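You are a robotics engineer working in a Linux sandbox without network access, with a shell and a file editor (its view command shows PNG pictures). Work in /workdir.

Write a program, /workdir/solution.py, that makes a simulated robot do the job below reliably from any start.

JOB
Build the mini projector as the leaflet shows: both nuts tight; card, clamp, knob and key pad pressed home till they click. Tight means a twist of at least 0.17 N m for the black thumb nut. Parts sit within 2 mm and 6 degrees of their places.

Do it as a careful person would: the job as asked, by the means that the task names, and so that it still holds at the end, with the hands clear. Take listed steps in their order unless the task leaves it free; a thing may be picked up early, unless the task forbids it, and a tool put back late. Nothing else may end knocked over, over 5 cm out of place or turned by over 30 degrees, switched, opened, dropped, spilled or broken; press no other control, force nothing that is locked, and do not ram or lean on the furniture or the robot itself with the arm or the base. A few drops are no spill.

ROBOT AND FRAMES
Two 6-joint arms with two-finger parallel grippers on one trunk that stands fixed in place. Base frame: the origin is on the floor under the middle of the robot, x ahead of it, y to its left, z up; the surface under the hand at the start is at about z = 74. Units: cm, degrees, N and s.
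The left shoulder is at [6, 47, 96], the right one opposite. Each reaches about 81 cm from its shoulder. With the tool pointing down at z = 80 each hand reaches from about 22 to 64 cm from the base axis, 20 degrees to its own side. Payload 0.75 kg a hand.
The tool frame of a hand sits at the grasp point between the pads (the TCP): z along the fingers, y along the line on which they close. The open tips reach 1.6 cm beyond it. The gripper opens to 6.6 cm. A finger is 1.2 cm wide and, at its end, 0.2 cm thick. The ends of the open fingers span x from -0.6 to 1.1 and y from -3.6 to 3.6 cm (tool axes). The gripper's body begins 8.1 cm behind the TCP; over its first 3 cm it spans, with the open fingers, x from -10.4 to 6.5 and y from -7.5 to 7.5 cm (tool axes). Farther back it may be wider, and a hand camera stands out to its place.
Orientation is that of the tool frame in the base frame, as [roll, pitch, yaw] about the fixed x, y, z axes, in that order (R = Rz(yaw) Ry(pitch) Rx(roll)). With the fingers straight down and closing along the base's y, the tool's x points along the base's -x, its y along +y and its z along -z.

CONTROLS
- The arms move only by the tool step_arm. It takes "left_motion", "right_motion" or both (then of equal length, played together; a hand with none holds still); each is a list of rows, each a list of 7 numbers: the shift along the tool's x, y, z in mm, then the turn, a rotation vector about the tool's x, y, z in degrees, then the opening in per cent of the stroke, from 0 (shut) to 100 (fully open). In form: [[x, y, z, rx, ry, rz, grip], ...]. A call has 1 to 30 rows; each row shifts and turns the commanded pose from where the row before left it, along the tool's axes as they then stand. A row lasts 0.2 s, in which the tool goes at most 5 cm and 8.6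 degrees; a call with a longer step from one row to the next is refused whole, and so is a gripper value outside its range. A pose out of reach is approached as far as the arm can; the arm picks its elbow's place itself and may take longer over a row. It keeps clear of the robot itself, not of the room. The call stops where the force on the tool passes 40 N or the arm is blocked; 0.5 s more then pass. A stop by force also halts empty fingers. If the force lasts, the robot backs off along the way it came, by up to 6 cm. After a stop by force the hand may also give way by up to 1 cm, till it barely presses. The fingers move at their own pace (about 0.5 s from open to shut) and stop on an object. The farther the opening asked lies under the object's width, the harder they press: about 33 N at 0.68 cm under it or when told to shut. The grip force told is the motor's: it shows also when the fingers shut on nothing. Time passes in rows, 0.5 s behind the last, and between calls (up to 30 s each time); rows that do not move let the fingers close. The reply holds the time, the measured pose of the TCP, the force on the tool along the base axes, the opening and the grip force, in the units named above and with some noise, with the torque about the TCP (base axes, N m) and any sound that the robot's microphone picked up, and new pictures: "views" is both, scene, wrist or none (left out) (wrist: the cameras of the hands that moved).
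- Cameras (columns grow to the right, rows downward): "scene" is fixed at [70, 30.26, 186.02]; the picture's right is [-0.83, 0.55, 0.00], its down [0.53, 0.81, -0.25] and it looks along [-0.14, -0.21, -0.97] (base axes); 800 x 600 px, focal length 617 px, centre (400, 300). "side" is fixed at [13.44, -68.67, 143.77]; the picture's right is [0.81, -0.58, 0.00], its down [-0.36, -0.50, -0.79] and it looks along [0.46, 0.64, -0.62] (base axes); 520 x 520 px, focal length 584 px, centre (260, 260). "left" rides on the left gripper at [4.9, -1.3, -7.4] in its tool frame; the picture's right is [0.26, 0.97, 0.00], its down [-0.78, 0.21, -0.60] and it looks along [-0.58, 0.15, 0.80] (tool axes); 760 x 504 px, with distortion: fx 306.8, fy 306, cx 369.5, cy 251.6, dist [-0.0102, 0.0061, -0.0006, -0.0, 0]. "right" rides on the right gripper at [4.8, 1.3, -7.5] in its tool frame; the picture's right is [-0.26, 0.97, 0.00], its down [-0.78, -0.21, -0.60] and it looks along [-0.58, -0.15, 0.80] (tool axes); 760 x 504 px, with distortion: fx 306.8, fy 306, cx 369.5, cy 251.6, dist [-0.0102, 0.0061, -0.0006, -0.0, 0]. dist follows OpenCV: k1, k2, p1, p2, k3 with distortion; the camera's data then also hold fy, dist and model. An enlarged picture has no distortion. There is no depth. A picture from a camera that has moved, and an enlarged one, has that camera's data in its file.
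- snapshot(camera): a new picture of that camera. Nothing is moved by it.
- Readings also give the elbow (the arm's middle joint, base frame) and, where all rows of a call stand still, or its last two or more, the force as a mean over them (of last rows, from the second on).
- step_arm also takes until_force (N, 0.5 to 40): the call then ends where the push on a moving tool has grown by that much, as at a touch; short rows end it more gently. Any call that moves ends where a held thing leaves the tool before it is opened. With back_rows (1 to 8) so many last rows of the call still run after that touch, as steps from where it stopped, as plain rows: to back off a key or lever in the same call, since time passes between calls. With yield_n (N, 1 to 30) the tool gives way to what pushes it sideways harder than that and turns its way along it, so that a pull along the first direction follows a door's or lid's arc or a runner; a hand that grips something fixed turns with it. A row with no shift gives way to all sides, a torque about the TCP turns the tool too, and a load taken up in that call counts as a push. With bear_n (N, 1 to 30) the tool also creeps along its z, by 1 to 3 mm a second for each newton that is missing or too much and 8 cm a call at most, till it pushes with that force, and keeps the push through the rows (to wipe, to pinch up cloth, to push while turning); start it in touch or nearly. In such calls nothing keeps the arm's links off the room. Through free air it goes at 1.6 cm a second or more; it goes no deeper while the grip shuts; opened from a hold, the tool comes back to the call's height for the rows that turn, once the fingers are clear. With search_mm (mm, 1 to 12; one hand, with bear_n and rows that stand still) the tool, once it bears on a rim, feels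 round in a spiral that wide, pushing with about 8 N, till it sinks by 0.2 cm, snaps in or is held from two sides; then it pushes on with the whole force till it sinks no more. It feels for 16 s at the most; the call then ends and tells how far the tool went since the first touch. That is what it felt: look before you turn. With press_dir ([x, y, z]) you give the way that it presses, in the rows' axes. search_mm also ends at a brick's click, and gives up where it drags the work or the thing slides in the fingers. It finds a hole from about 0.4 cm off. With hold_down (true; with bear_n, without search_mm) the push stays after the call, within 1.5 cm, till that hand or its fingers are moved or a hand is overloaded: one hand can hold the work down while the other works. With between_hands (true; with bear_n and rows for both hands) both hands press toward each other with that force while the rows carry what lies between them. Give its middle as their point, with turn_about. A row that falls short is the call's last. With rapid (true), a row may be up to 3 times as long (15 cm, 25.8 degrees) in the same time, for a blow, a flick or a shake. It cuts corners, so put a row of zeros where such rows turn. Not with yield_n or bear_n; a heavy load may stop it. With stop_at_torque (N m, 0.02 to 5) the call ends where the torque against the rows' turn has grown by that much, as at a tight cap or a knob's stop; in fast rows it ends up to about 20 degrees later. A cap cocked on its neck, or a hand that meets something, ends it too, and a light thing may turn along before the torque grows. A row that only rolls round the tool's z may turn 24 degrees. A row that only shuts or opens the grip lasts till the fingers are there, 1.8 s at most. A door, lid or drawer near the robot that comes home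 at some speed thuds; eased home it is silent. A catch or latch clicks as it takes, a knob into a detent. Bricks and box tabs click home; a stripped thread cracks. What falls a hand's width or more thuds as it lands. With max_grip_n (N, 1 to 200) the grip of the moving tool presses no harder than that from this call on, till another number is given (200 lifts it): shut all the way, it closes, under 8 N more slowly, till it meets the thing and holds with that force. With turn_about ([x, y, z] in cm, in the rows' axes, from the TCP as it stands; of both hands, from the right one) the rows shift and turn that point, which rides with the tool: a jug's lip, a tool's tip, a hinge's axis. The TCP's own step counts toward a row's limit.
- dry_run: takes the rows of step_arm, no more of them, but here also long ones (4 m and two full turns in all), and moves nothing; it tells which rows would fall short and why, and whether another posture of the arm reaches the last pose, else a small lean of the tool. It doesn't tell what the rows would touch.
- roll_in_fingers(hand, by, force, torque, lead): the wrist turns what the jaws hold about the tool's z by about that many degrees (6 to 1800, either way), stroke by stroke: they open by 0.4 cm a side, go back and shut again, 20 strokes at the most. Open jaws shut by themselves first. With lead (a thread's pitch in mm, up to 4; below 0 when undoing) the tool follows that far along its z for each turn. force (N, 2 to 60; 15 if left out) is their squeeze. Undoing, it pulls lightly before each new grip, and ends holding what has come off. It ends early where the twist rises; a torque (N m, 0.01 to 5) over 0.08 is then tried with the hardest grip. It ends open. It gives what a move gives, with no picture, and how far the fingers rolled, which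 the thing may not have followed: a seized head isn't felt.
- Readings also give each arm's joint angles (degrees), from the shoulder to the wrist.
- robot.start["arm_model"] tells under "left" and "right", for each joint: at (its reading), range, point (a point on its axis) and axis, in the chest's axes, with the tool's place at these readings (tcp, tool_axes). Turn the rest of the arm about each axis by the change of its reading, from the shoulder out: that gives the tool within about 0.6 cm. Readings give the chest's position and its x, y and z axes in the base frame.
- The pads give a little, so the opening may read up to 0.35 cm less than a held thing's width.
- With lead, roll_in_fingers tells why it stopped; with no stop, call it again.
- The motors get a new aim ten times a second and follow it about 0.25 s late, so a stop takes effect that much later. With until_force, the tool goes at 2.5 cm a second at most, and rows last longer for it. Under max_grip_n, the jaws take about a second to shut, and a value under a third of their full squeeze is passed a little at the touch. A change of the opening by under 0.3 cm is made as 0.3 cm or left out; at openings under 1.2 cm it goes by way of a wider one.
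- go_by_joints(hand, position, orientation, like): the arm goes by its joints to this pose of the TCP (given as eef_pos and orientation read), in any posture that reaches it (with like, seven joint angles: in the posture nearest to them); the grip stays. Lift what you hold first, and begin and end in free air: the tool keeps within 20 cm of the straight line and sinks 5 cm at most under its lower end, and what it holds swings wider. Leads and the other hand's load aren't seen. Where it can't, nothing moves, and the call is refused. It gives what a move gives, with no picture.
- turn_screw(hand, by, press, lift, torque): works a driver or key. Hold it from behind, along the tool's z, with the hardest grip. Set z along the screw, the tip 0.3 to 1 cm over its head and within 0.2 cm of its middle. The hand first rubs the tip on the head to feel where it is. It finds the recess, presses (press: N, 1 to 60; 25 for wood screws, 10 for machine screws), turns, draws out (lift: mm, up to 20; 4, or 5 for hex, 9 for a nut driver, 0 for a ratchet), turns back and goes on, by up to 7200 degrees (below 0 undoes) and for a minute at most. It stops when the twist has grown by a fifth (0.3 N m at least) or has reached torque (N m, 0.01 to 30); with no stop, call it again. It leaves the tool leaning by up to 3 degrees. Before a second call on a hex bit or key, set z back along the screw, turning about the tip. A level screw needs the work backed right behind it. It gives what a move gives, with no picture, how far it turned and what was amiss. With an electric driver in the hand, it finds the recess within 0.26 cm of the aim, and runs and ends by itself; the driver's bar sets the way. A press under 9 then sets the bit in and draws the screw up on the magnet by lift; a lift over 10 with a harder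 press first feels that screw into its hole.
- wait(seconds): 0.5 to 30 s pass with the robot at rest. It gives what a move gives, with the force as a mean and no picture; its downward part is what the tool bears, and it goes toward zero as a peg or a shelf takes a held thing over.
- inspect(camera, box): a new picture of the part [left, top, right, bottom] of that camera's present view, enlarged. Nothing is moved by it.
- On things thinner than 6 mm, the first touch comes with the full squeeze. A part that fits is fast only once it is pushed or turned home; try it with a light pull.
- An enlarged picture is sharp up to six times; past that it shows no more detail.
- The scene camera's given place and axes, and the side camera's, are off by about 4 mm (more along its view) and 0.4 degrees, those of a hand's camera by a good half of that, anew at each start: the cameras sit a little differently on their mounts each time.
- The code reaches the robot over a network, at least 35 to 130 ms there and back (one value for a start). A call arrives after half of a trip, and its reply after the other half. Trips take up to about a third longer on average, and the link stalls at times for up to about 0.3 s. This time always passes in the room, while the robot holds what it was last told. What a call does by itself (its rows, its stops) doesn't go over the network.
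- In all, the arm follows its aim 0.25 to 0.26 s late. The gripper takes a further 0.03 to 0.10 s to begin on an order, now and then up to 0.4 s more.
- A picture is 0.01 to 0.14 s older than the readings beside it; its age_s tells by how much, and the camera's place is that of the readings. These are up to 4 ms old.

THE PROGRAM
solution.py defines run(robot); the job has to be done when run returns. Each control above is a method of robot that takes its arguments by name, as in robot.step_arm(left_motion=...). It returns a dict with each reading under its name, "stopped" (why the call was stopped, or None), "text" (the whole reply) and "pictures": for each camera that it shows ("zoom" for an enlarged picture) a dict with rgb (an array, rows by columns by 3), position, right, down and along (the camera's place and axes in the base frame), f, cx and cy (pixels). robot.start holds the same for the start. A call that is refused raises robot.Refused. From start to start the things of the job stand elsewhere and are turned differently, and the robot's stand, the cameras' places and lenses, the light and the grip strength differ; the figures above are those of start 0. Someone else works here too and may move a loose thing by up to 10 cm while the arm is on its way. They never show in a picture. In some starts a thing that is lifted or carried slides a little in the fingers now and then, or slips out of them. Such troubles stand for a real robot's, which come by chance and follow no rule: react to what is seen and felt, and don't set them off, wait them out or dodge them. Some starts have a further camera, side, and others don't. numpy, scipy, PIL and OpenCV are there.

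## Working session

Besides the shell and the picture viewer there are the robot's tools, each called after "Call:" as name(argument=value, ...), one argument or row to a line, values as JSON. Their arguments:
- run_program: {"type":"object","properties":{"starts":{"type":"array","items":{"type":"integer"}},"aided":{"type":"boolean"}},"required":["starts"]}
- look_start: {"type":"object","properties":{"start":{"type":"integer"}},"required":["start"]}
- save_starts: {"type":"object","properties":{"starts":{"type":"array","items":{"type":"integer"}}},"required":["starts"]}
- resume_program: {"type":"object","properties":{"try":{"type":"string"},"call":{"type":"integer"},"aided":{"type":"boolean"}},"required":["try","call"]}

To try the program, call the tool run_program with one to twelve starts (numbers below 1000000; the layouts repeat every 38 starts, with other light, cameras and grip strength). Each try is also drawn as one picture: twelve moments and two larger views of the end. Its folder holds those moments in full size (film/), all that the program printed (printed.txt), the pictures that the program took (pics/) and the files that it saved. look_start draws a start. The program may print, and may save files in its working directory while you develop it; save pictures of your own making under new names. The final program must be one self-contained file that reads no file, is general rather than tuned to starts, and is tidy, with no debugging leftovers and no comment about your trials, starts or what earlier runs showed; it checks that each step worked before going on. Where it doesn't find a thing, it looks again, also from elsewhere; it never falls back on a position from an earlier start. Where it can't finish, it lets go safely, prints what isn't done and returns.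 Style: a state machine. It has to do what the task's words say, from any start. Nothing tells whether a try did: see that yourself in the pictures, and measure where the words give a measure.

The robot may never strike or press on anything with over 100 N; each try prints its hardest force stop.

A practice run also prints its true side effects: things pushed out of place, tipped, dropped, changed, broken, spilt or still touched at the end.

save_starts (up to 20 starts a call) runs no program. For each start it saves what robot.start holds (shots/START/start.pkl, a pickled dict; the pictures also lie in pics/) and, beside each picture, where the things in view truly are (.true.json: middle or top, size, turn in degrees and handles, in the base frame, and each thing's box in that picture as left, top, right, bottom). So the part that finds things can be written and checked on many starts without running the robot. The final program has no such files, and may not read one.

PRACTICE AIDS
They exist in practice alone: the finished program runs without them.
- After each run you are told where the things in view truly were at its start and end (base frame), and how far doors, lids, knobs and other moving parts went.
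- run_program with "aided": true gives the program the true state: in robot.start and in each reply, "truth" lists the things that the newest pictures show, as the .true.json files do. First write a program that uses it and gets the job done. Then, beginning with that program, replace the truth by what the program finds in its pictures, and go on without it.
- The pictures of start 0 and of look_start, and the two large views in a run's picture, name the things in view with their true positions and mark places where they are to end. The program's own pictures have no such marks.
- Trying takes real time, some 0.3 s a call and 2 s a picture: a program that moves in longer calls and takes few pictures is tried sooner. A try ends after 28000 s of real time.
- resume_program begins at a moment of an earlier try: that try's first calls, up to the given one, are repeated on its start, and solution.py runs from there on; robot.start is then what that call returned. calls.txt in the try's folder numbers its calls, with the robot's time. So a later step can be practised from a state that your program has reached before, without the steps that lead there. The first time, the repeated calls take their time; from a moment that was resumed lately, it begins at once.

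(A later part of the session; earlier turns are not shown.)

```bash
cd /workdir; cat src/40_vision.py src/45_match.py src/50_belief.py
```

```text
# ---------------------------------------------------------------- pictures and model fitting

class View:
    """A distortion-free picture and the frame of its camera (x right, y down, z ahead)."""

    def __init__(self, picture, camera):
        self.rgb = np.ascontiguousarray(picture["rgb"][..., :3])
        self.f = float(picture["f"])
        self.centre = np.array([picture["cx"], picture["cy"]], float) - 0.5
        self.size = np.array(self.rgb.shape[1::-1])
        self.camera, self.levels = camera, {}

    @property
    def pose(self):
        return self.camera.pose

    def pixels(self, local):
        return local[..., :2] / np.maximum(local[..., 2:], 0.05) * self.f + self.centre

    def project(self, points):
        return self.pixels(apply(inv(self.pose), points))

    def inside(self, uv, margin=2):
        return ((uv >= margin) & (uv <= self.size - 1 - margin)).all(-1)

    def on_plane(self, uv, z):
        """Where the rays of these pixels meet a level plane."""
        uv = np.asarray(uv, float)
        rays = np.concatenate([(uv - self.centre) / self.f, np.ones(uv.shape[:-1] + (1,))], -1) @ self.pose[:3, :3].T
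        return self.pose[:3, 3] + rays * ((z - self.pose[2, 3]) / np.minimum(rays[..., 2:], -1e-3))

    def scale_at(self, point):
        """Pixels to the centimetre at this place."""
        return self.f / max(1.0, apply(inv(self.pose), point)[2])

    def shrunk(self, factor):
        rgb = cv2.resize(self.rgb, None, fx=factor, fy=factor, interpolation=cv2.INTER_AREA)
        cx, cy = (self.centre + 0.5) * factor
        return View({"rgb": rgb, "f": self.f * factor, "cx": cx, "cy": cy}, self.camera)

    def tones(self, blur):
        """The picture's log colours, smoothed by so many pixels."""
        blur = round(blur * 2) / 2
        if blur not in self.levels:
            self.levels[blur] = tone(cv2.GaussianBlur(self.rgb.astype(np.float32), (0, 0), blur))
        return self.levels[blur]

    def departure(self):
        """Each pixel's tone less that of the blue table cloth."""
        tones = self.tones(0.5)
        some = tones[::3, ::3]
        blue = (some[..., 1] < -0.2) & (some[..., 2] < 0.1 - 0.25 * some[..., 1])
        return tones - (np.median(some[blue], axis=0) if blue.mean() > 0.03 else tone(CLOTH))

    def lookup(self, uv, blur):
        flat = uv.reshape(len(uv), -1, 2).astype(np.float32)
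        found = cv2.remap(self.tones(blur), flat, None, cv2.INTER_LINEAR, borderMode=cv2.BORDER_REPLICATE)
        return found.reshape(uv.shape[:-1] + (3,))


def camera_pose(picture):
    u, _, v = np.linalg.svd(np.array([picture["right"], picture["down"], picture["along"]], float).T)
    T = shift(*picture["position"])
    T[:3, :3] = u @ v
    return T


TONE_AXES = np.array([[0.45, 0.45, 0.45], [0.9, 0.0, -0.9], [-0.55, 1.1, -0.55]], np.float32)


def tone(rgb):
    """Lightness and two colour opponents, on a log scale so that light and colour cast are offsets."""
    logs = np.log(np.asarray(rgb, np.float32) + 10)
    return cv2.transform(logs, TONE_AXES) if logs.ndim == 3 else logs @ TONE_AXES.T


def cast(view, items, uv):
    """What the pixels would show of the (shape, pose) items: item index or -1, face, depth, colour."""
    rays = np.c_[(uv - view.centre) / view.f, np.ones(len(uv))].astype(np.float32)
    depth, owner, face = np.full(len(uv), np.inf, np.float32), np.full(len(uv), -1), np.zeros(len(uv), int)
    if not len(uv):
        return owner, face, depth, np.zeros((0, 3))
    u, v = np.ascontiguousarray(uv.T)
    to_camera = inv(view.pose)
    for k, (shape, pose) in enumerate(items):
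        T = to_camera @ pose
        local = apply(T, shape.vertices)
        corners, starts = view.pixels(local), shape.vertex_start[:-1]
        lows, highs = np.minimum.reduceat(corners, starts), np.maximum.reduceat(corners, starts)
        seen = (np.maximum.reduceat(local[:, 2], starts) > 0.1) & (lows < uv.max(0)).all(1) & (highs > uv.min(0)).all(1)
        normals = (shape.planes[:, :3] @ T[:3, :3].T).astype(np.float32)
        outside = (shape.planes[:, 3] - normals @ T[:3, 3]).astype(np.float32)
        for s in np.flatnonzero(seen):
            index = np.flatnonzero((u >= lows[s, 0]) & (u <= highs[s, 0]) & (v >= lows[s, 1]) & (v <= highs[s, 1]))
            if not len(index):
                continue
            a, b = shape.face_start[s], shape.face_start[s + 1]
            slope = normals[a:b] @ rays[index].T
            reach = -outside[a:b, None] / np.where(slope == 0, 1e-9, slope)
            entry = np.where(slope < 0, reach, -np.inf)
            near = entry.max(0)
            hit = (near < np.where(slope < 0, np.inf, reach).min(0)) & (near > 0) & (near < depth[index] - 1e-3)
            index = index[hit]
            depth[index], owner[index], face[index] = near[hit], k, a + entry[:, hit].argmax(0)
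    colour = np.tile(np.array(CLOTH, float), (len(uv), 1))
    for k, (shape, pose) in enumerate(items):
        faces = face[owner == k]
        colour[owner == k] = shape.colours[faces] * (0.68 + 0.32 * shape.planes[faces, :3] @ pose[2, :3])[:, None]
    return owner, face, depth, colour


class Outline:
    """The edges of a posed shape that a view should show, with the colour step expected across each."""

    def __init__(self, view, shape, pose, others, limit, side=1.3, only=None):
        T = inv(view.pose) @ pose
        facing = ((inv(T)[:3, 3] - shape.samples)[:, None] * shape.normals).sum(2) > 0
        local = apply(T, shape.samples)
        uv = view.pixels(local)
        wanted = np.where(shape.smooth, facing[:, 0] != facing[:, 1], facing.any(1))
        if only is not None:
            wanted &= only(shape.samples)
        index = np.flatnonzero(wanted & (local[:, 2] > 1) & view.inside(uv, 3))
        index = index[thin(len(index), 3 * limit)]
        local, uv = local[index], uv[index]
        run = view.pixels(local + 0.01 * shape.tangents[index] @ T[:3, :3].T) - uv
        normal = unit(run[:, ::-1] * [1, -1])
        owner, face, _, colour = cast(view, [(shape, pose)] + others, np.vstack([uv - side * normal, uv + side * normal]))
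        solid = np.digitize(face, shape.face_start).reshape(2, -1)
        own = (owner == 0).reshape(2, -1) & (solid == np.digitize(shape.links[index, 2], shape.face_start))
        tones = tone(colour).reshape(2, -1, 3)
        step = tones[1] - tones[0]
        strength = np.linalg.norm(step, axis=1)
        lengthwise = np.linalg.norm(run, axis=1) * local[:, 2] / view.f > 0.002
        keep = np.flatnonzero(own.any(0) & (strength > 0.1) & lengthwise)
        keep = keep[thin(len(keep), limit)]
        self.view, self.index, self.uv, self.normal = view, index[keep], uv[keep], normal[keep]
        self.step, self.strength = unit(step[keep]).astype(np.float32), strength[keep]
        self.weight = np.clip(self.strength / 0.4, 0.3, 1.5)
        self.scale = view.f / local[keep, 2]
        axes = view.pose[:3, :3].T
        slide = (axes[None, :2] - (local[keep, :2] / local[keep, 2:])[:, :, None] * axes[2]) * self.scale[:, None, None]
        lever = (shape.samples[self.index] - shape.centre) @ pose[:3, :3].T
        self.motion = np.concatenate([slide, np.cross(lever[:, None], slide)], 2)

    def response(self, uv, blur):
        """How well the picture shows each edge at its places uv (edges x places x 2), from 0 to 1."""
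        reach = self.normal[:, None] * (0.5 + blur)
        seen = self.view.lookup(uv + reach, blur) - self.view.lookup(uv - reach, blur)
        agree = np.maximum(np.einsum("nkc,nc->nk", seen, self.step), 0)
        agree *= agree ** 2 / (np.einsum("nkc,nkc->nk", seen, seen) + 1e-6)
        return agree ** 2 / (agree ** 2 + (0.03 + 0.2 * self.strength[:, None]) ** 2), agree


def thin(count, limit):
    return np.arange(count) if count <= limit else np.sort(np.random.default_rng(0).choice(count, limit, False))


def nudged(shape, pose, delta):
    """The pose shifted, and turned about the shape's centre, in the frame's own axes."""
    centre = apply(pose, shape.centre)
    return shift(*centre) @ from_twist(delta) @ shift(*-centre) @ pose


def offset(shape, start, pose):
    centre = apply(start, shape.centre)
    return to_twist(shift(*-centre) @ pose @ inv(start) @ shift(*centre))


def spread(move, rise, tilt, spin):
    """Covariance of a pose from its deviations: level and upright in cm, tilt and spin in degrees."""
    return np.diag(np.square([move, move, rise, tilt * DEG, tilt * DEG, spin * DEG]))


def rough_poses(view, shape, pose, cov, others, count, only=None):
    """The few best alignments found by an annealed search through the prior."""
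    edges = Outline(view, shape, pose, others, 160, only=only)
    if len(edges.uv) < 8:
        return []
    root = np.linalg.cholesky(cov)
    motion = (edges.motion @ root).astype(np.float32)
    cells = 20
    cell = max(1.0, 3.0 * np.sqrt((motion ** 2).sum(2)).max(1).mean() / cells)
    grid = np.stack(np.meshgrid(*[np.arange(-cells, cells + 1)] * 2), -1).reshape(-1, 2).astype(np.float32) * cell
    places = edges.uv[:, None].astype(np.float32) + grid
    width = 2 * cells + 1
    patch = (edges.response(places, max(1.0, 0.5 * cell))[0] * (edges.weight / edges.weight.sum())[:, None])
    patch = patch.reshape(-1, width).astype(np.float32)
    wide = cv2.blur(cv2.dilate(patch, np.ones((3, 3), np.uint8)), (3, 3))
    base = (np.arange(len(motion)) * width * width).astype(np.int32)
    steps_u, steps_v = motion[:, 0].T / cell, motion[:, 1].T / cell

    def rate(trials, table):
        u = np.clip(trials @ steps_u + (cells + 0.5), 0, width - 1).astype(np.int32)
        v = np.clip(trials @ steps_v + (cells + 0.5), 0, width - 1).astype(np.int32)
        return table.ravel().take(base + v * width + u).sum(1) - 0.004 * (trials ** 2).sum(1)

    rng = np.random.default_rng(1)
    metric = np.einsum("nia,nib->ab", motion, motion) / len(motion) / cell ** 2
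    trials = (rng.standard_normal((2500, 6)) * 1.25).astype(np.float32)
    trials[0] = 0
    for size, table, kept in ((None, wide, 40), (1.5, wide, 16), (0.9, patch, 8), (0.5, patch, count)):
        if size:
            jitter = np.linalg.cholesky(np.linalg.inv(metric / size ** 2 + 4 * np.eye(6)))
            copies = np.repeat(trials, 1000 // len(trials), 0)
            trials = np.vstack([trials, copies + rng.standard_normal(copies.shape) @ jitter.T]).astype(np.float32)
        scores = rate(trials, table)
        best = []
        while len(best) < kept and scores.max() > -1:
            best.append((scores.max(), trials[scores.argmax()]))
            apart = trials - best[-1][1]
            scores[((apart @ metric) * apart).sum(1) < 9] = -1
        trials = np.array([t for _, t in best])
    return [nudged(shape, pose, root @ t) for score, t in best if score > 0.72 * best[0][0]]


class Fit:
    """A fitted pose with its covariance, the prior it began from, and a merit: about the share of edges found."""

    def __init__(self, pose, cov=None, start=None, prior=None, merit=0.0):
        self.pose, self.cov, self.start, self.prior, self.merit = pose, cov, start, prior, merit


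def edge_matches(edges, reach):
    """Candidate places along each edge's normal and how strongly the picture supports them."""
    pitch = max(0.5, reach / 12)
    steps = np.arange(-reach, reach + 0.01, pitch)
    level, raw = edges.response(edges.uv[:, None] + steps[None, :, None] * edges.normal[:, None], max(1.0, pitch))
    before, middle, after = raw[:, :-2], raw[:, 1:-1], raw[:, 2:]
    peak = (middle >= before) & (middle > after)
    fine = 0.5 * (before - after) / np.minimum(before - 2 * middle + after, -1e-6)
    return steps[1:-1] + pitch * np.where(peak, fine, 0), level[:, 1:-1] * peak


def refine(view, shape, pose, start, cov, others, reaches, limit=400, only=None):
    """Robust least squares on the edges, with the prior (start, cov)."""
    prior = np.linalg.inv(cov)
    for reach in reaches:
        edges = Outline(view, shape, pose, others, limit, only=only)
        if len(edges.uv) < 8:
            return Fit(pose)
        places, support = edge_matches(edges, reach)
        rows = np.einsum("ni,nia->na", edges.normal, edges.motion)
        weight, slack = edges.weight, 0.7 + 0.008 * edges.scale
        drift, delta = offset(shape, start, pose), np.zeros(6)
        for width in np.geomspace(max(reach / 2.5, 1.0), max(reach / 8, 0.5), 7):
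            sigma = np.maximum(width, slack)
            error = places - (rows @ delta)[:, None]
            odds = support * np.exp(-0.5 * (error / sigma[:, None]) ** 2)
            total = odds.sum(1)
            w = weight * total / (total + 0.15) / sigma ** 2 * min(1.0, 100 / len(rows))
            info = (rows.T * w) @ rows + prior
            pull = (odds * error).sum(1) / (total + 1e-9)
            delta = delta + np.linalg.solve(info, rows.T @ (w * pull) - prior @ (drift + delta))
        pose = nudged(shape, pose, delta)
    drift = offset(shape, start, pose)
    quality = float((weight * odds.max(1)).sum() / weight.sum())
    return Fit(pose, np.linalg.inv(info), start, cov, quality * len(rows) / (len(rows) + 10) - 0.002 * drift @ prior @ drift)


def fit(view, shape, start, cov, others=(), riders=(), count=3, only=None):
    """Aligns a shape with the view. Others stay where they are; riders move with the shape."""
    def context(pose):
        return list(others) + [(s, pose @ T) for s, T in riders]

    rough = rough_poses(view, shape, start, cov, context(start), count, only)
    tried = [refine(view, shape, T, start, cov, context(T), (9,), 200, only) for T in rough]
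    if not tried:
        return Fit(start)
    best = max(tried, key=lambda f: f.merit)
    return refine(view, shape, best.pose, start, cov, context(best.pose), (6, 3.5), only=only)


# ---------------------------------------------------------------- telling things from the cloth and from each other

def squash(departure):
    """Colour departures pressed into the unit ball, with shade counting for little."""
    departure = departure * np.array([0.22, 1, 1], np.float32)
    return departure / np.sqrt((departure ** 2).sum(-1, keepdims=True) + 0.09)


def silhouette(view, items, margin=0):
    mask = np.zeros(view.rgb.shape[:2], np.uint8)
    for shape, pose in items:
        local = apply(inv(view.pose) @ pose, shape.vertices)
        uv = np.clip(view.pixels(local), -2e4, 2e4).astype(np.int32)
        for a, b in zip(shape.vertex_start, shape.vertex_start[1:]):
            if local[a:b, 2].min() > 0.3:
                cv2.fillConvexPoly(mask, cv2.convexHull(uv[a:b]), 1)
    return cv2.dilate(mask, np.ones((2 * margin + 1,) * 2, np.uint8)) > 0


def table_outline(view):
    """The corners, in the base frame, of as much of the table as the view shows."""
    cloth = (np.linalg.norm(view.departure[..., 1:], axis=2) < 0.16).astype(np.uint8)
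    cloth = cv2.morphologyEx(cloth, cv2.MORPH_OPEN, np.ones((7, 7), np.uint8))
    _, labels, stats, _ = cv2.connectedComponentsWithStats(cloth)
    wide = 1 + np.flatnonzero(stats[1:, 4] >= 0.15 * stats[1:, 4].max(initial=1))
    rows, columns = np.nonzero(np.isin(labels, wide)[::2, ::2])
    points = view.on_plane(2.0 * np.c_[columns, rows], TABLE)[:, :2]
    return points[np.abs(points - (50, 0)).max(1) < 80]


def pixel_grid(low, high):
    return np.stack(np.meshgrid(np.arange(low[0], high[0]), np.arange(low[1], high[1])), -1).astype(float)


class Matcher:
    """Slides drawings of posed shapes over the free part of a view."""

    def __init__(self, view, free):
        self.view, self.pad = view, int(view.size.max() // 3)
        self.seen = squash(view.departure) * free[..., None]
        signal = np.dstack([2 * self.seen, -1.0 * free]).astype(np.float32)
        self.signal = np.pad(signal, ((self.pad,) * 2, (self.pad,) * 2, (0, 0)))

    def slide(self, parts, pose, reach):
        """The best pose within reach (pixels) and how much of the picture the parts explain there."""
        view, items = self.view, [(shape, pose @ T) for shape, T in parts]
        corners = np.vstack([view.project(apply(T, shape.vertices)) for shape, T in items])
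        low = np.maximum(np.floor(corners.min(0)).astype(int), reach - self.pad)
        high = np.minimum(np.ceil(corners.max(0)).astype(int) + 1, view.size + self.pad - reach)
        if (high <= low).any():
            return 0.0, pose
        grid = pixel_grid(low, high)
        drawing = squash(tone(cast(view, items, grid.reshape(-1, 2))[3]) - tone(CLOTH)).reshape(grid.shape[:2] + (3,))
        drawing = np.dstack([drawing, (drawing ** 2).sum(2)]).astype(np.float32)
        (left, top), (right, bottom) = low + self.pad - reach, high + self.pad + reach
        _, gain, _, step = cv2.minMaxLoc(cv2.matchTemplate(self.signal[top:bottom, left:right], drawing, cv2.TM_CCORR))
        centre = apply(pose, parts[0][0].centre)
        return gain, shift(*view.on_plane(view.project(centre) + step - reach, centre[2]) - centre) @ pose


def likeness(view, shape, pose, others):
    """How well the picture's colours agree with the shape's, from 0 to 1."""
    corners = view.project(apply(pose, shape.vertices))
    uv = np.random.default_rng(0).uniform(corners.min(0), corners.max(0), (900, 2))
    uv = uv[view.inside(uv)]
    owner, _, _, colour = cast(view, [(shape, pose)] + others, uv)
    columns, rows = np.round(uv[owner == 0]).astype(int).T
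    if len(rows) < 10:
        return 0.0
    error = squash(view.departure[rows, columns]) - squash(tone(colour[owner == 0]) - tone(CLOTH))
    return float(np.exp(-(error ** 2).sum(1) / 0.25).mean())


# ---------------------------------------------------------------- one Kalman filter for arms, cameras and things

class Belief:
    """The joint uncertainty of all frames, six error terms each."""

    def __init__(self):
        self.frames, self.cov = [], np.zeros((0, 0))

    def enrol(self, frame):
        self.frames.append(frame)
        self.cov = np.pad(self.cov, (0, 6))
        return slice(len(self.cov) - 6, len(self.cov))

    def update(self, H, innovation, noise):
        gain = np.linalg.solve(H @ self.cov @ H.T + noise, H @ self.cov).T
        self.cov -= gain @ H @ self.cov
        self.cov = (self.cov + self.cov.T) / 2
        change = gain @ innovation
        for frame in self.frames:
            frame.correct(change[frame.slot])


class Frame:
    """A pose relative to a parent frame. Its errors are a shift and a turn in the parent's axes."""

    def __init__(self, belief, parent, local, cov):
        self.belief, self.parent, self.local = belief, parent, local
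        self.slot = belief.enrol(self)
        self.loosen(cov)

    @property
    def pose(self):
        return self.parent.pose @ self.local if self.parent else self.local

    def attach(self, parent, pose, cov):
        self.parent, self.local = parent, inv(parent.pose) @ pose if parent else pose
        self.fade(0.0, cov)

    def loosen(self, cov):
        self.belief.cov[self.slot, self.slot] += cov

    def fade(self, keep, cov):
        self.belief.cov[self.slot] *= keep
        self.belief.cov[:, self.slot] *= keep
        self.loosen((1 - keep ** 2) * cov)

    def correct(self, change):
        origin = self.local[:3, 3]
        self.local = shift(*origin) @ from_twist(change) @ shift(*-origin) @ self.local

    def sway(self):
        """The twist about the base origin that each error term gives this frame."""
        H = self.parent.sway() if self.parent else np.zeros((6, len(self.belief.cov)))
        H[:, self.slot] += adjoint((self.parent.pose if self.parent else np.eye(4)) @ shift(*self.local[:3, 3]))
        return H

    def rides_on(self, other):
        return self.parent is not None and (self.parent is other or self.parent.rides_on(other))


class Joints(Frame):
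    """An arm's tool as its joints place it. Its errors are the offsets of the joint readings."""

    BENDING = np.array([0.0, 0.0, 0.05, 0.35, 0.4, 0.0])

    def __init__(self, belief, hand):
        super().__init__(belief, None, np.eye(4), np.diag(np.square(np.array([0.9, 0.6, 0.7, 1.6, 1.0, 1.4]) * DEG)))
        self.hand, self.offsets, self.read, self.bend = hand, np.zeros(6), np.zeros(6), np.zeros(6)

    def take(self, read):
        self.read, self.bend = read, self.BENDING * gravity_torques(self.hand, read)
        self.correct(np.zeros(6))

    def correct(self, change):
        self.offsets = self.offsets + change / DEG
        self.local = forward(self.hand, self.read + self.offsets + self.bend)

    def sway(self):
        H = np.zeros((6, len(self.belief.cov)))
        H[:, self.slot] = adjoint(shift(*self.local[:3, 3])) @ jacobian(self.hand, self.read + self.offsets)
        return H
```

```bash
cd /workdir; cat src/55_arm.py src/60_sight.py
```

```text
# ---------------------------------------------------------------- arms

RUN_IN = 1.2


class Trouble(Exception):
    """A step did not work out; the state machine looks again and retries."""


def pose_of(reply, hand):
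    T = shift(*reply[hand + "_eef_pos"])
    T[:3, :3] = Rotation.from_euler("xyz", reply[hand + "_orientation"], degrees=True).as_matrix()
    return T


def line(A, B, step=2.5):
    """Poses from A (left out) to B, slowing toward the end."""
    distance, angle = gap(A, B)
    count = math.ceil(1.5 * max(distance / step, angle / 6.0, 0.1))
    return [blend(A, B, 1 - (1 - (i + 1) / count) ** 1.5) for i in range(count)]


class Arm:
    """Moves the true tool pose, making up for the joints' offsets, sag and friction."""

    SAG = np.array([0.0, -0.115, -0.14, -0.8, -0.8, 0.0])
    FRICTION = np.array([0.25, 0.7, 0.4, 0.12, 0.15, 0.3])
    STICKY = np.array([0.2, 0.2, 0.2, 0.06, 0.06, 0.3])
    RUN_UP = np.array([0.35, 0.4, 0.35, 0.25, 0.25, 0.6])
    STIFFNESS = np.array([2.0, 4.3, 2.1, 0.43, 1.0, 0.3])
    FLEX = spread(0.025, 0.025, 0.1, 0.06)

    def __init__(self, robot, belief, hand):
        self.robot, self.hand = robot, hand
        self.joints = Joints(belief, hand)
        self.tool = Frame(belief, self.joints, np.eye(4), self.FLEX)
        self.aim, self.grip, self.heard = None, FULL_OPENING, ""
        self.way, self.bias, self.slant, self.height = np.ones(6), np.zeros(3), np.zeros(6), 0.0
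        self.calibrated = self.parked = False
        self.take(robot.start)
        self.mount = inv(pose_of(robot.start, hand)) @ camera_pose(robot.start["pictures"][hand])
        self.camera = Frame(belief, self.tool, self.mount, spread(0.2, 0.25, 0.15, 0.15))

    @property
    def pose(self):
        return self.tool.pose

    def hand_items(self):
        return [(jaws(round(self.opening, 1)), self.pose), (PALM, self.pose)]

    def link_items(self):
        frames = link_frames(self.hand, self.joints.read)
        return [(UPPER_LINK, frames[1]), (FORE_LINK, frames[2])]

    def take(self, reply):
        self.reply, self.opening = reply, reply[self.hand + "_opening"]
        self.force = np.array(reply.get(self.hand + "_mean force", reply[self.hand + "_contact_force"]))
        self.twist = -self.pose[:3, 2] @ reply[self.hand + "_wrist_torque"]
        self.heard += reply["text"]
        read = inverse(self.hand, pose_of(reply, self.hand))
        told = np.delete(reply[self.hand + "_joint angles"], 2)
        self.follow(read if np.abs(read - told).max() < 3 else told)
        if reply["stopped"]:
            self.aim = pose_of(reply, self.hand)
        return reply

    def follow(self, read):
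        before = self.joints.pose
        self.joints.take(read)
        distance, angle = gap(before, self.joints.pose)
        keep = math.exp(-distance / 25 - angle / 60)
        self.tool.fade(keep, self.FLEX)
        self.tool.local = from_twist(keep * to_twist(self.tool.local))

    def angles(self, pose):
        """The joint readings at which the tool truly has this pose."""
        q = inverse(self.hand, pose @ inv(self.tool.local))
        if np.isnan(q).any():
            raise Trouble("a pose is out of reach")
        return q - self.joints.offsets - Joints.BENDING * gravity_torques(self.hand, q)

    def aim_for(self, q):
        """The pose to command so that the joints, turning the way they do, come to rest at these readings."""
        return shift(*self.bias) @ forward(self.hand, q + self.SAG * gravity_torques(self.hand, q) + self.FRICTION * self.way)

    def row(self, step):
        self.aim = self.aim @ from_twist(step)
        return [*step[:3] * 10, *step[3:] / DEG, min(100.0, 100 * self.grip / FULL_OPENING)]

    def rows_to(self, aims):
        rows = []
        for target in aims:
            distance, angle = gap(self.aim, target)
            for left in range(math.ceil(max(distance / 4.8, angle / 8.3, 0.5)), 0, -1):
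                rows.append(self.row(to_twist(inv(self.aim) @ target) / left))
        return rows

    def roll_rows(self, degrees, pace):
        count = math.ceil(abs(degrees) / pace)
        return [self.row(np.r_[0, 0, 0, 0, 0, degrees / count * DEG]) for _ in range(count)]

    def play(self, rows, **options):
        """Runs rows; returns why they were stopped, if they were."""
        self.parked = False
        for first in range(0, len(rows), 30):
            motion = {self.hand + "_motion": np.array(rows[first:first + 30]).tolist()}
            if self.take(self.robot.step_arm(**motion, **options))["stopped"]:
                break
        return self.reply["stopped"]

    def send(self, aims, **options):
        if self.play(self.rows_to(aims), **options):
            raise Trouble("the %s arm %s" % (self.hand, self.reply["stopped"]))

    def jump(self, pose):
        """Goes by the joints through free air; after it the commanded pose is known."""
        q = self.angles(pose)
        self.aim = self.aim_for(q)
        angles = Rotation.from_matrix(self.aim[:3, :3]).as_euler("xyz", degrees=True)
        self.take(self.robot.go_by_joints(hand=self.hand, position=self.aim[:3, 3].tolist(), orientation=angles.tolist(),
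                                          like=np.insert(q, 2, 0).tolist()))

    def aims_along(self, path):
        """Commands for a path of joint readings. A joint that would have to turn back only a little stays."""
        expected, aims = self.joints.read, []
        for q in path:
            moves = ((q - expected) * self.way > 0) | (np.abs(q - expected) > self.STICKY)
            self.way = np.where(moves, np.sign(q - expected), self.way)
            expected = np.where(moves, q, expected)
            aims.append(self.aim_for(expected))
        return aims

    def glide(self, poses, **options):
        """Follows true tool poses."""
        self.send(self.aims_along([self.angles(pose) for pose in poses]), **options)

    def leaning(self, pose, force):
        """The command that keeps the tool at a pose while it bears straight down with this force."""
        q = self.angles(pose)
        torques = -force * jacobian(self.hand, q)[2] / 100
        self.way = np.where(np.abs(torques) > 0.3 * self.STIFFNESS * self.FRICTION, np.sign(torques), self.way)
        return self.aim_for(q + torques / self.STIFFNESS)

    def slanted(self, gate, height):
        return self.angles(raised(gate, height)) - np.clip(height / RUN_IN, 0, 1.4) * self.slant

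    def line_up(self, gate, path, scale=1.0):
        """Follows a path to above a gate pose and starts down toward it. Each joint gets a run-up, so that it
        keeps turning one way from here on and its friction stays the same."""
        natural = self.angles(gate) - self.angles(raised(gate, RUN_IN))
        way = np.where(np.abs(natural) > 0.06, np.sign(natural), self.way)
        self.slant, self.height = scale * way * np.maximum(self.RUN_UP - np.abs(natural), 0), 1.5 * RUN_IN
        aims = self.aims_along([self.angles(pose) - 1.4 * self.slant for pose in path + [raised(gate, self.height)]])
        self.way = way
        self.creep(gate, RUN_IN, 0.8, aims)

    def creep(self, gate, height, gain=0.0, lead=(), **options):
        """Sinks to this height over the gate, and learns with this gain how far the tool falls short of its aim."""
        heights = np.linspace(self.height, height, 1 + max(2, math.ceil(abs(self.height - height) / 0.35)))[1:]
        self.height = height
        self.send([*lead] + [self.aim_for(self.slanted(gate, h)) for h in heights], **options)
        error = forward(self.hand, self.slanted(gate, height))[:3, 3] - forward(self.hand, self.joints.read)[:3, 3]
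        note("servo", self, error)
        if np.linalg.norm(error) < 0.6:
            self.bias = self.bias + gain * error

    def miss(self, pose, point=(0, 0, TIP)):
        """How far a point that rides on the tool is from where this tool pose would put it."""
        return apply(pose, point) - apply(self.pose, point)

    def set_grip(self, opening, **options):
        self.grip = min(max(opening, 0.0), FULL_OPENING)
        self.send([self.aim] * 2, **options)


# ---------------------------------------------------------------- what is where

ON_TABLE = spread(3.0, 0.02, 0.1, 20)
TUMBLED = spread(3.0, 0.3, 5, 20)
IN_HOLDER = spread(0.05, 0.02, 0.8, 0.8)


def model_error(ray, radius):
    """The covariance that blur and small faults of a model leave in a pose, for a thing of this size at this ray."""
    blur = 0.008 + 0.0006 * np.linalg.norm(ray)
    cov = np.diag(np.square([blur] * 3 + [0.08 * DEG + blur / radius] * 3))
    cov[:3, :3] += np.outer(ray, ray) * (blur / radius) ** 2
    cov[3:, 3:] += (np.eye(3) - np.outer(unit(ray), unit(ray))) * (1.5 * blur / radius) ** 2
    return cov


class Thing(Frame):
    def __init__(self, belief, name):
        super().__init__(belief, None, np.eye(4), np.zeros((6, 6)))
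        self.name, self.kind, self.shape = name, KINDS[name], KINDS[name].shape
        self.known = self.seated = False

    @property
    def centre(self):
        return apply(self.pose, self.shape.centre)


class World:
    """The things on the table, and the looks that find them and keep the arms' calibration."""

    def __init__(self, robot):
        self.robot, self.belief = robot, Belief()
        self.arms = {hand: Arm(robot, self.belief, hand) for hand in HANDS}
        self.cameras = {hand: arm.camera for hand, arm in self.arms.items()}
        self.cameras["scene"] = Frame(self.belief, None, camera_pose(robot.start["pictures"]["scene"]), spread(0.4, 0.8, 0.4, 0.4))
        self.things = [Thing(self.belief, name) for name in list(KINDS) + list(PAIRS)]
        self.table, self.reserved = np.zeros((0, 2), np.float32), []

    def named(self, name):
        return next(thing for thing in self.things if thing.name == name)

    def missing(self):
        return [thing for thing in self.things if not thing.known]

    def riders(self, frame):
        return [thing for thing in self.things if thing.known and thing.rides_on(frame)]

    def forget(self, thing):
        for lost in [thing] + self.riders(thing):
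            lost.known = False

    def obstacles(self, *without):
        left_out = [thing for frame in without for thing in [frame] + self.riders(frame)]
        return [(PLATFORM, np.eye(4))] + [(t.shape, t.pose) for t in self.things if t.known and t not in left_out]

    def occluders(self, view, *without):
        items = self.obstacles(*without)
        for arm in self.arms.values():
            items += arm.hand_items() + ([] if arm.camera is view.camera else arm.link_items())
        return items

    def room(self, points, *without):
        """How far places on the table (... x 2) are from every thing and from the table's edge."""
        points = np.concatenate([points, np.zeros(points.shape[:-1] + (1,))], -1)
        sides = ConvexHull(self.table).equations
        room = -(points[..., :2] @ sides[:, :2].T + sides[:, 2]).max(-1) - 1
        for shape, pose in self.obstacles(*without) + self.reserved:
            points[..., 2] = apply(pose, shape.centre)[2]
            outside = np.abs(apply(inv(pose), points) - shape.centre) - (shape.high - shape.centre)
            room = np.minimum(room, np.linalg.norm(np.maximum(outside, 0), axis=-1))
        return room

    def view(self, eye, centre=None, radius=0.0):
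        """A new picture from a camera, enlarged round a place if one is given."""
        picture, camera = self.robot.start["pictures"][eye], self.cameras[eye]
        size = np.array(picture["rgb"].shape[1::-1])
        low, span = np.zeros(2), size
        if centre is not None:
            whole = View(picture, camera)
            span = size * np.clip(2 * max(radius, 5.6) * whole.scale_at(centre) / size[1], 1 / 6, 1)
            low = np.clip(whole.project(centre) - span / 2, 0, size - span)
        corners = [int(round(v)) for v in (*low, *(low + span))]
        return View(self.robot.inspect(camera=eye, box=corners)["pictures"]["zoom"], camera)

    # -- measuring known things

    def lever(self, camera, frame, shape):
        """How the error terms move a shape, about its centre, as the camera sees it."""
        return adjoint(shift(*-apply(frame.pose, shape.centre))) @ (frame.sway() - camera.sway())

    def doubt(self, camera, frame, shape):
        H = self.lever(camera, frame, shape)
        return H @ self.belief.cov @ H.T

    def absorb(self, camera, frame, shape, found):
        """Feeds what a fit adds to its prior into the filter. A thing that has clearly moved is loosened first."""
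        posterior = np.linalg.inv(found.cov)
        noise = np.linalg.inv(posterior - 0.999 * np.linalg.inv(found.prior))
        seen = offset(shape, frame.pose, found.start) + noise @ posterior @ offset(shape, found.start, found.pose)
        noise = noise + model_error(apply(frame.pose, shape.centre) - camera.pose[:3, 3], shape.radius)
        if isinstance(frame, Thing) and seen @ np.linalg.solve(self.doubt(camera, frame, shape) + noise, seen) > 30:
            frame.loosen(spread(0.5, 0.5, 5, 5) if frame.parent else spread(0.5, 0.01, 0.05, 5))
        self.belief.update(self.lever(camera, frame, shape), seen, noise)

    def measure(self, view, thing, slacks=((0.1, 1),), least=0.27):
        """Fits a known thing in a view, allowing in turn for each slack (cm, degrees). True if it was seen."""
        others = self.occluders(view, thing)
        riders = [(t.shape, inv(thing.pose) @ t.pose) for t in self.riders(thing)]
        tried = []
        for move, spin in slacks:
            free = spread(move, move, spin, spin) if thing.parent else spread(move, 0.05, 0.3, spin)
            prior = 1.5 * self.doubt(view.camera, thing, thing.shape) + free
            tried.append(fit(view, thing.shape, thing.pose, prior, others, riders))
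            if tried[-1].merit > least + 0.15:
                break
        found = max(tried, key=lambda f: f.merit)
        note("measure", thing, view, found)
        if found.merit > least:
            self.absorb(view.camera, thing, thing.shape, found)
        return found.merit > least

    def turned_round(self, view, thing):
        """Whether a lopsided thing on the table fits the view better the other way round."""
        others, prior = self.occluders(view, thing), spread(0.25, 0.05, 0.5, 3)
        flipped = shift(*thing.centre) @ turn(2, 180) @ shift(*-thing.centre) @ thing.pose
        as_is, other = (fit(view, thing.shape, pose, prior, others) for pose in (thing.pose, flipped))
        if other.merit > as_is.merit + 0.03:
            self.enter(thing, view.camera, other, [])
        return other.merit > as_is.merit + 0.03

    def measure_fingers(self, view, arm):
        """The fingers in the hand's own picture show how its camera is mounted."""
        shape = jaws(round(arm.opening, 2))
        prior = 1.5 * self.doubt(view.camera, arm.tool, shape) + spread(0.02, 0.02, 0.1, 0.1)
        found = fit(view, shape, arm.pose, prior)
        note("fingers", arm, view, found)
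        if found.merit > 0.4:
            self.absorb(view.camera, arm.tool, shape, found)

    # -- finding missing things

    def free_pixels(self, view):
        """Where the view shows the table with nothing known before it."""
        slab = Shape([Solid([(x, y, z) for x, y in self.table for z in (TABLE, TABLE + 0.1)], CLOTH, True)], 20)
        grid = pixel_grid((0, 0), view.size // 4 + 1) * 4
        places = view.on_plane(grid.reshape(-1, 2), TABLE)
        sides = slab.planes[np.abs(slab.planes[:, 2]) < 0.5]
        on_table = ((places @ sides[:, :3].T + sides[:, 3]).max(1) < -1).reshape(grid.shape[:2])
        on_table = np.kron(on_table, np.ones((4, 4), bool))[:view.size[1], :view.size[0]]
        margin = int(0.35 * view.scale_at(view.on_plane(view.size / 2, TABLE)) + 0.5)
        return on_table & ~silhouette(view, self.occluders(view), margin)

    def blobs(self, view, least):
        """Unexplained patches of at least this area (square cm), as (pixel, radius in cm)."""
        marked = (np.linalg.norm(view.departure[..., 1:], axis=2) > 0.19) & self.free_pixels(view)
        marked = cv2.morphologyEx(marked.astype(np.uint8), cv2.MORPH_OPEN, np.ones((3, 3), np.uint8))
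        _, _, stats, middles = cv2.connectedComponentsWithStats(marked)
        found = []
        for (_, _, width, height, area), uv in zip(stats[1:], middles[1:]):
            scale = view.scale_at(view.on_plane(uv, TABLE))
            if area > least * scale ** 2:
                found.append((uv, math.hypot(width, height) / 2 / scale))
        return found

    def guesses(self, view, direction, radius, names, tumbled):
        """What the blob in this direction may be, as (merit, name, fit, contents)."""
        def ground(z):
            return view.on_plane(view.project(direction), z)

        large = KINDS[names[0]].large
        small = view.shrunk(min(1.0, (2.0 if large else 5.5) / view.scale_at(ground(TABLE))))
        matcher, drawn = Matcher(small, self.free_pixels(small)), []
        reach = int((0.4 * radius + 0.7) * small.scale_at(ground(TABLE)))
        lacking = [thing.name for thing in self.missing()]
        for name in names:
            kind = KINDS[name]
            contents = [(KINDS[n].shape, T) for n, T in kind.sites if n in lacking]
            for rest, load in itertools.product(kind.rests if tumbled else kind.rests[:kind.usual],
                                                [contents, []] if name == "cradle" and contents else [contents]):
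                span = 360 // sum(np.allclose((rest @ twin)[2, :3], rest[2, :3]) for twin in kind.twins)
                for yaw in range(-20, 21, 5) if name == "leaflet" else range(0, span, 15):
                    pose = turn(2, yaw) @ rest
                    centre = apply(pose, kind.shape.centre)
                    pose = shift(*ground(centre[2]) - centre) @ pose
                    drawn.append((*matcher.slide([(kind.shape, np.eye(4))] + load, pose, reach), name, load))
        drawn.sort(key=lambda entry: -entry[0])
        chosen, others = [], self.occluders(view)
        for gain, pose, name, load in drawn:
            alike = [T for _, T, n, _ in chosen if n == name]
            fresh = all(gap(T, pose @ twin)[1] > 35 for T in alike for twin in KINDS[name].twins)
            if gain > 0.6 * drawn[0][0] > 0 and len(chosen) < 6 and len(alike) < 3 and fresh:
                chosen.append((gain / drawn[0][0], pose, name, load))
        results = []
        for share, pose, name, load in chosen:
            shape = KINDS[name].shape
            pose = matcher.slide([(shape, np.eye(4))] + load, pose, reach // 2)[1]
            centre = apply(pose, shape.centre)
            H = adjoint(shift(*-centre)) @ view.camera.sway()
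            errors, ray = np.sqrt(np.diag(H @ self.belief.cov @ H.T)), np.r_[centre - view.pose[:3, 3], 0, 0, 0]
            prior = spread(*[0.5 if large else 0.2] * 2, (4 if tumbled else 0.5) + errors[3:5].max() / DEG, 6)
            found = fit(view, shape, pose, prior + np.outer(ray, ray) * (errors[2] / ray[2]) ** 2, others, load, 2)
            colours = likeness(view, shape, found.pose, others + [(s, found.pose @ T) for s, T in load])
            note("guess", name, view, found, share, colours)
            results.append((found.merit * (0.5 + 0.5 * share) * (0.6 + 0.4 * colours), name, found, load))
        return results

    def lay(self, thing, pose):
        """Notes that a thing lies on the table, in the rest nearest to this pose."""
        twin, k = min(itertools.product(thing.kind.twins, range(len(thing.kind.rests))),
                      key=lambda pair: np.linalg.norm(thing.kind.rests[pair[1]][2, :3] - (pose @ pair[0])[2, :3]))
        level = turn(2, heading(pose @ twin @ inv(thing.kind.rests[k]))) @ thing.kind.rests[k] @ inv(twin)
        level = shift(*(apply(pose, thing.shape.centre) - apply(level, thing.shape.centre))[:2]) @ level
        thing.attach(None, level, ON_TABLE if k < thing.kind.usual and thing.name != "leaflet" else TUMBLED)
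        thing.known = True

    def enter(self, thing, camera, found, contents):
        """Notes a newly found thing, and what it holds."""
        self.lay(thing, found.pose)
        self.absorb(camera, thing, thing.shape, found)
        for shape, site in contents:
            held = next((t for t in self.missing() if t.shape is shape), None)
            if held:
                held.attach(thing, thing.pose @ site, IN_HOLDER)
                held.known = True

    def discover(self, eye, tumbled=False):
        """Looks for the missing things among what a camera shows on the table."""
        view = self.view(eye)
        if eye == "scene" and not len(self.table):
            self.table = cv2.convexHull(table_outline(view).astype(np.float32))[:, 0]
        for least, wanted in ((150, lambda t: t.name == "leaflet"), (40, lambda t: t.kind.large),
                              (1.2, lambda t: not t.kind.large), (1.2, lambda t: not t.kind.large)):
            names = list(dict.fromkeys(t.name for t in self.missing() if wanted(t)))
            guesses = []
            for uv, radius in self.blobs(view, least) if names else []:
                place = view.on_plane(uv, TABLE + 1.5)
                if least > 100:
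                    guesses += self.guesses(view, place, radius, names, False)
                elif radius < 9 or least > 10:
                    guesses += self.guesses(self.view(eye, place, radius + 4), place, radius, names, tumbled)
            for merit, name, found, contents in sorted(guesses, key=lambda guess: -guess[0]):
                thing = next((t for t in self.missing() if t.name == name), None)
                if thing and merit > 0.2 and found.pose[0, 3] > 17 and clearance(thing.shape, found.pose, self.obstacles()[1:]) > -0.3:
                    note("enter", name, view, found, merit)
                    self.enter(thing, view.camera, found, contents)
```

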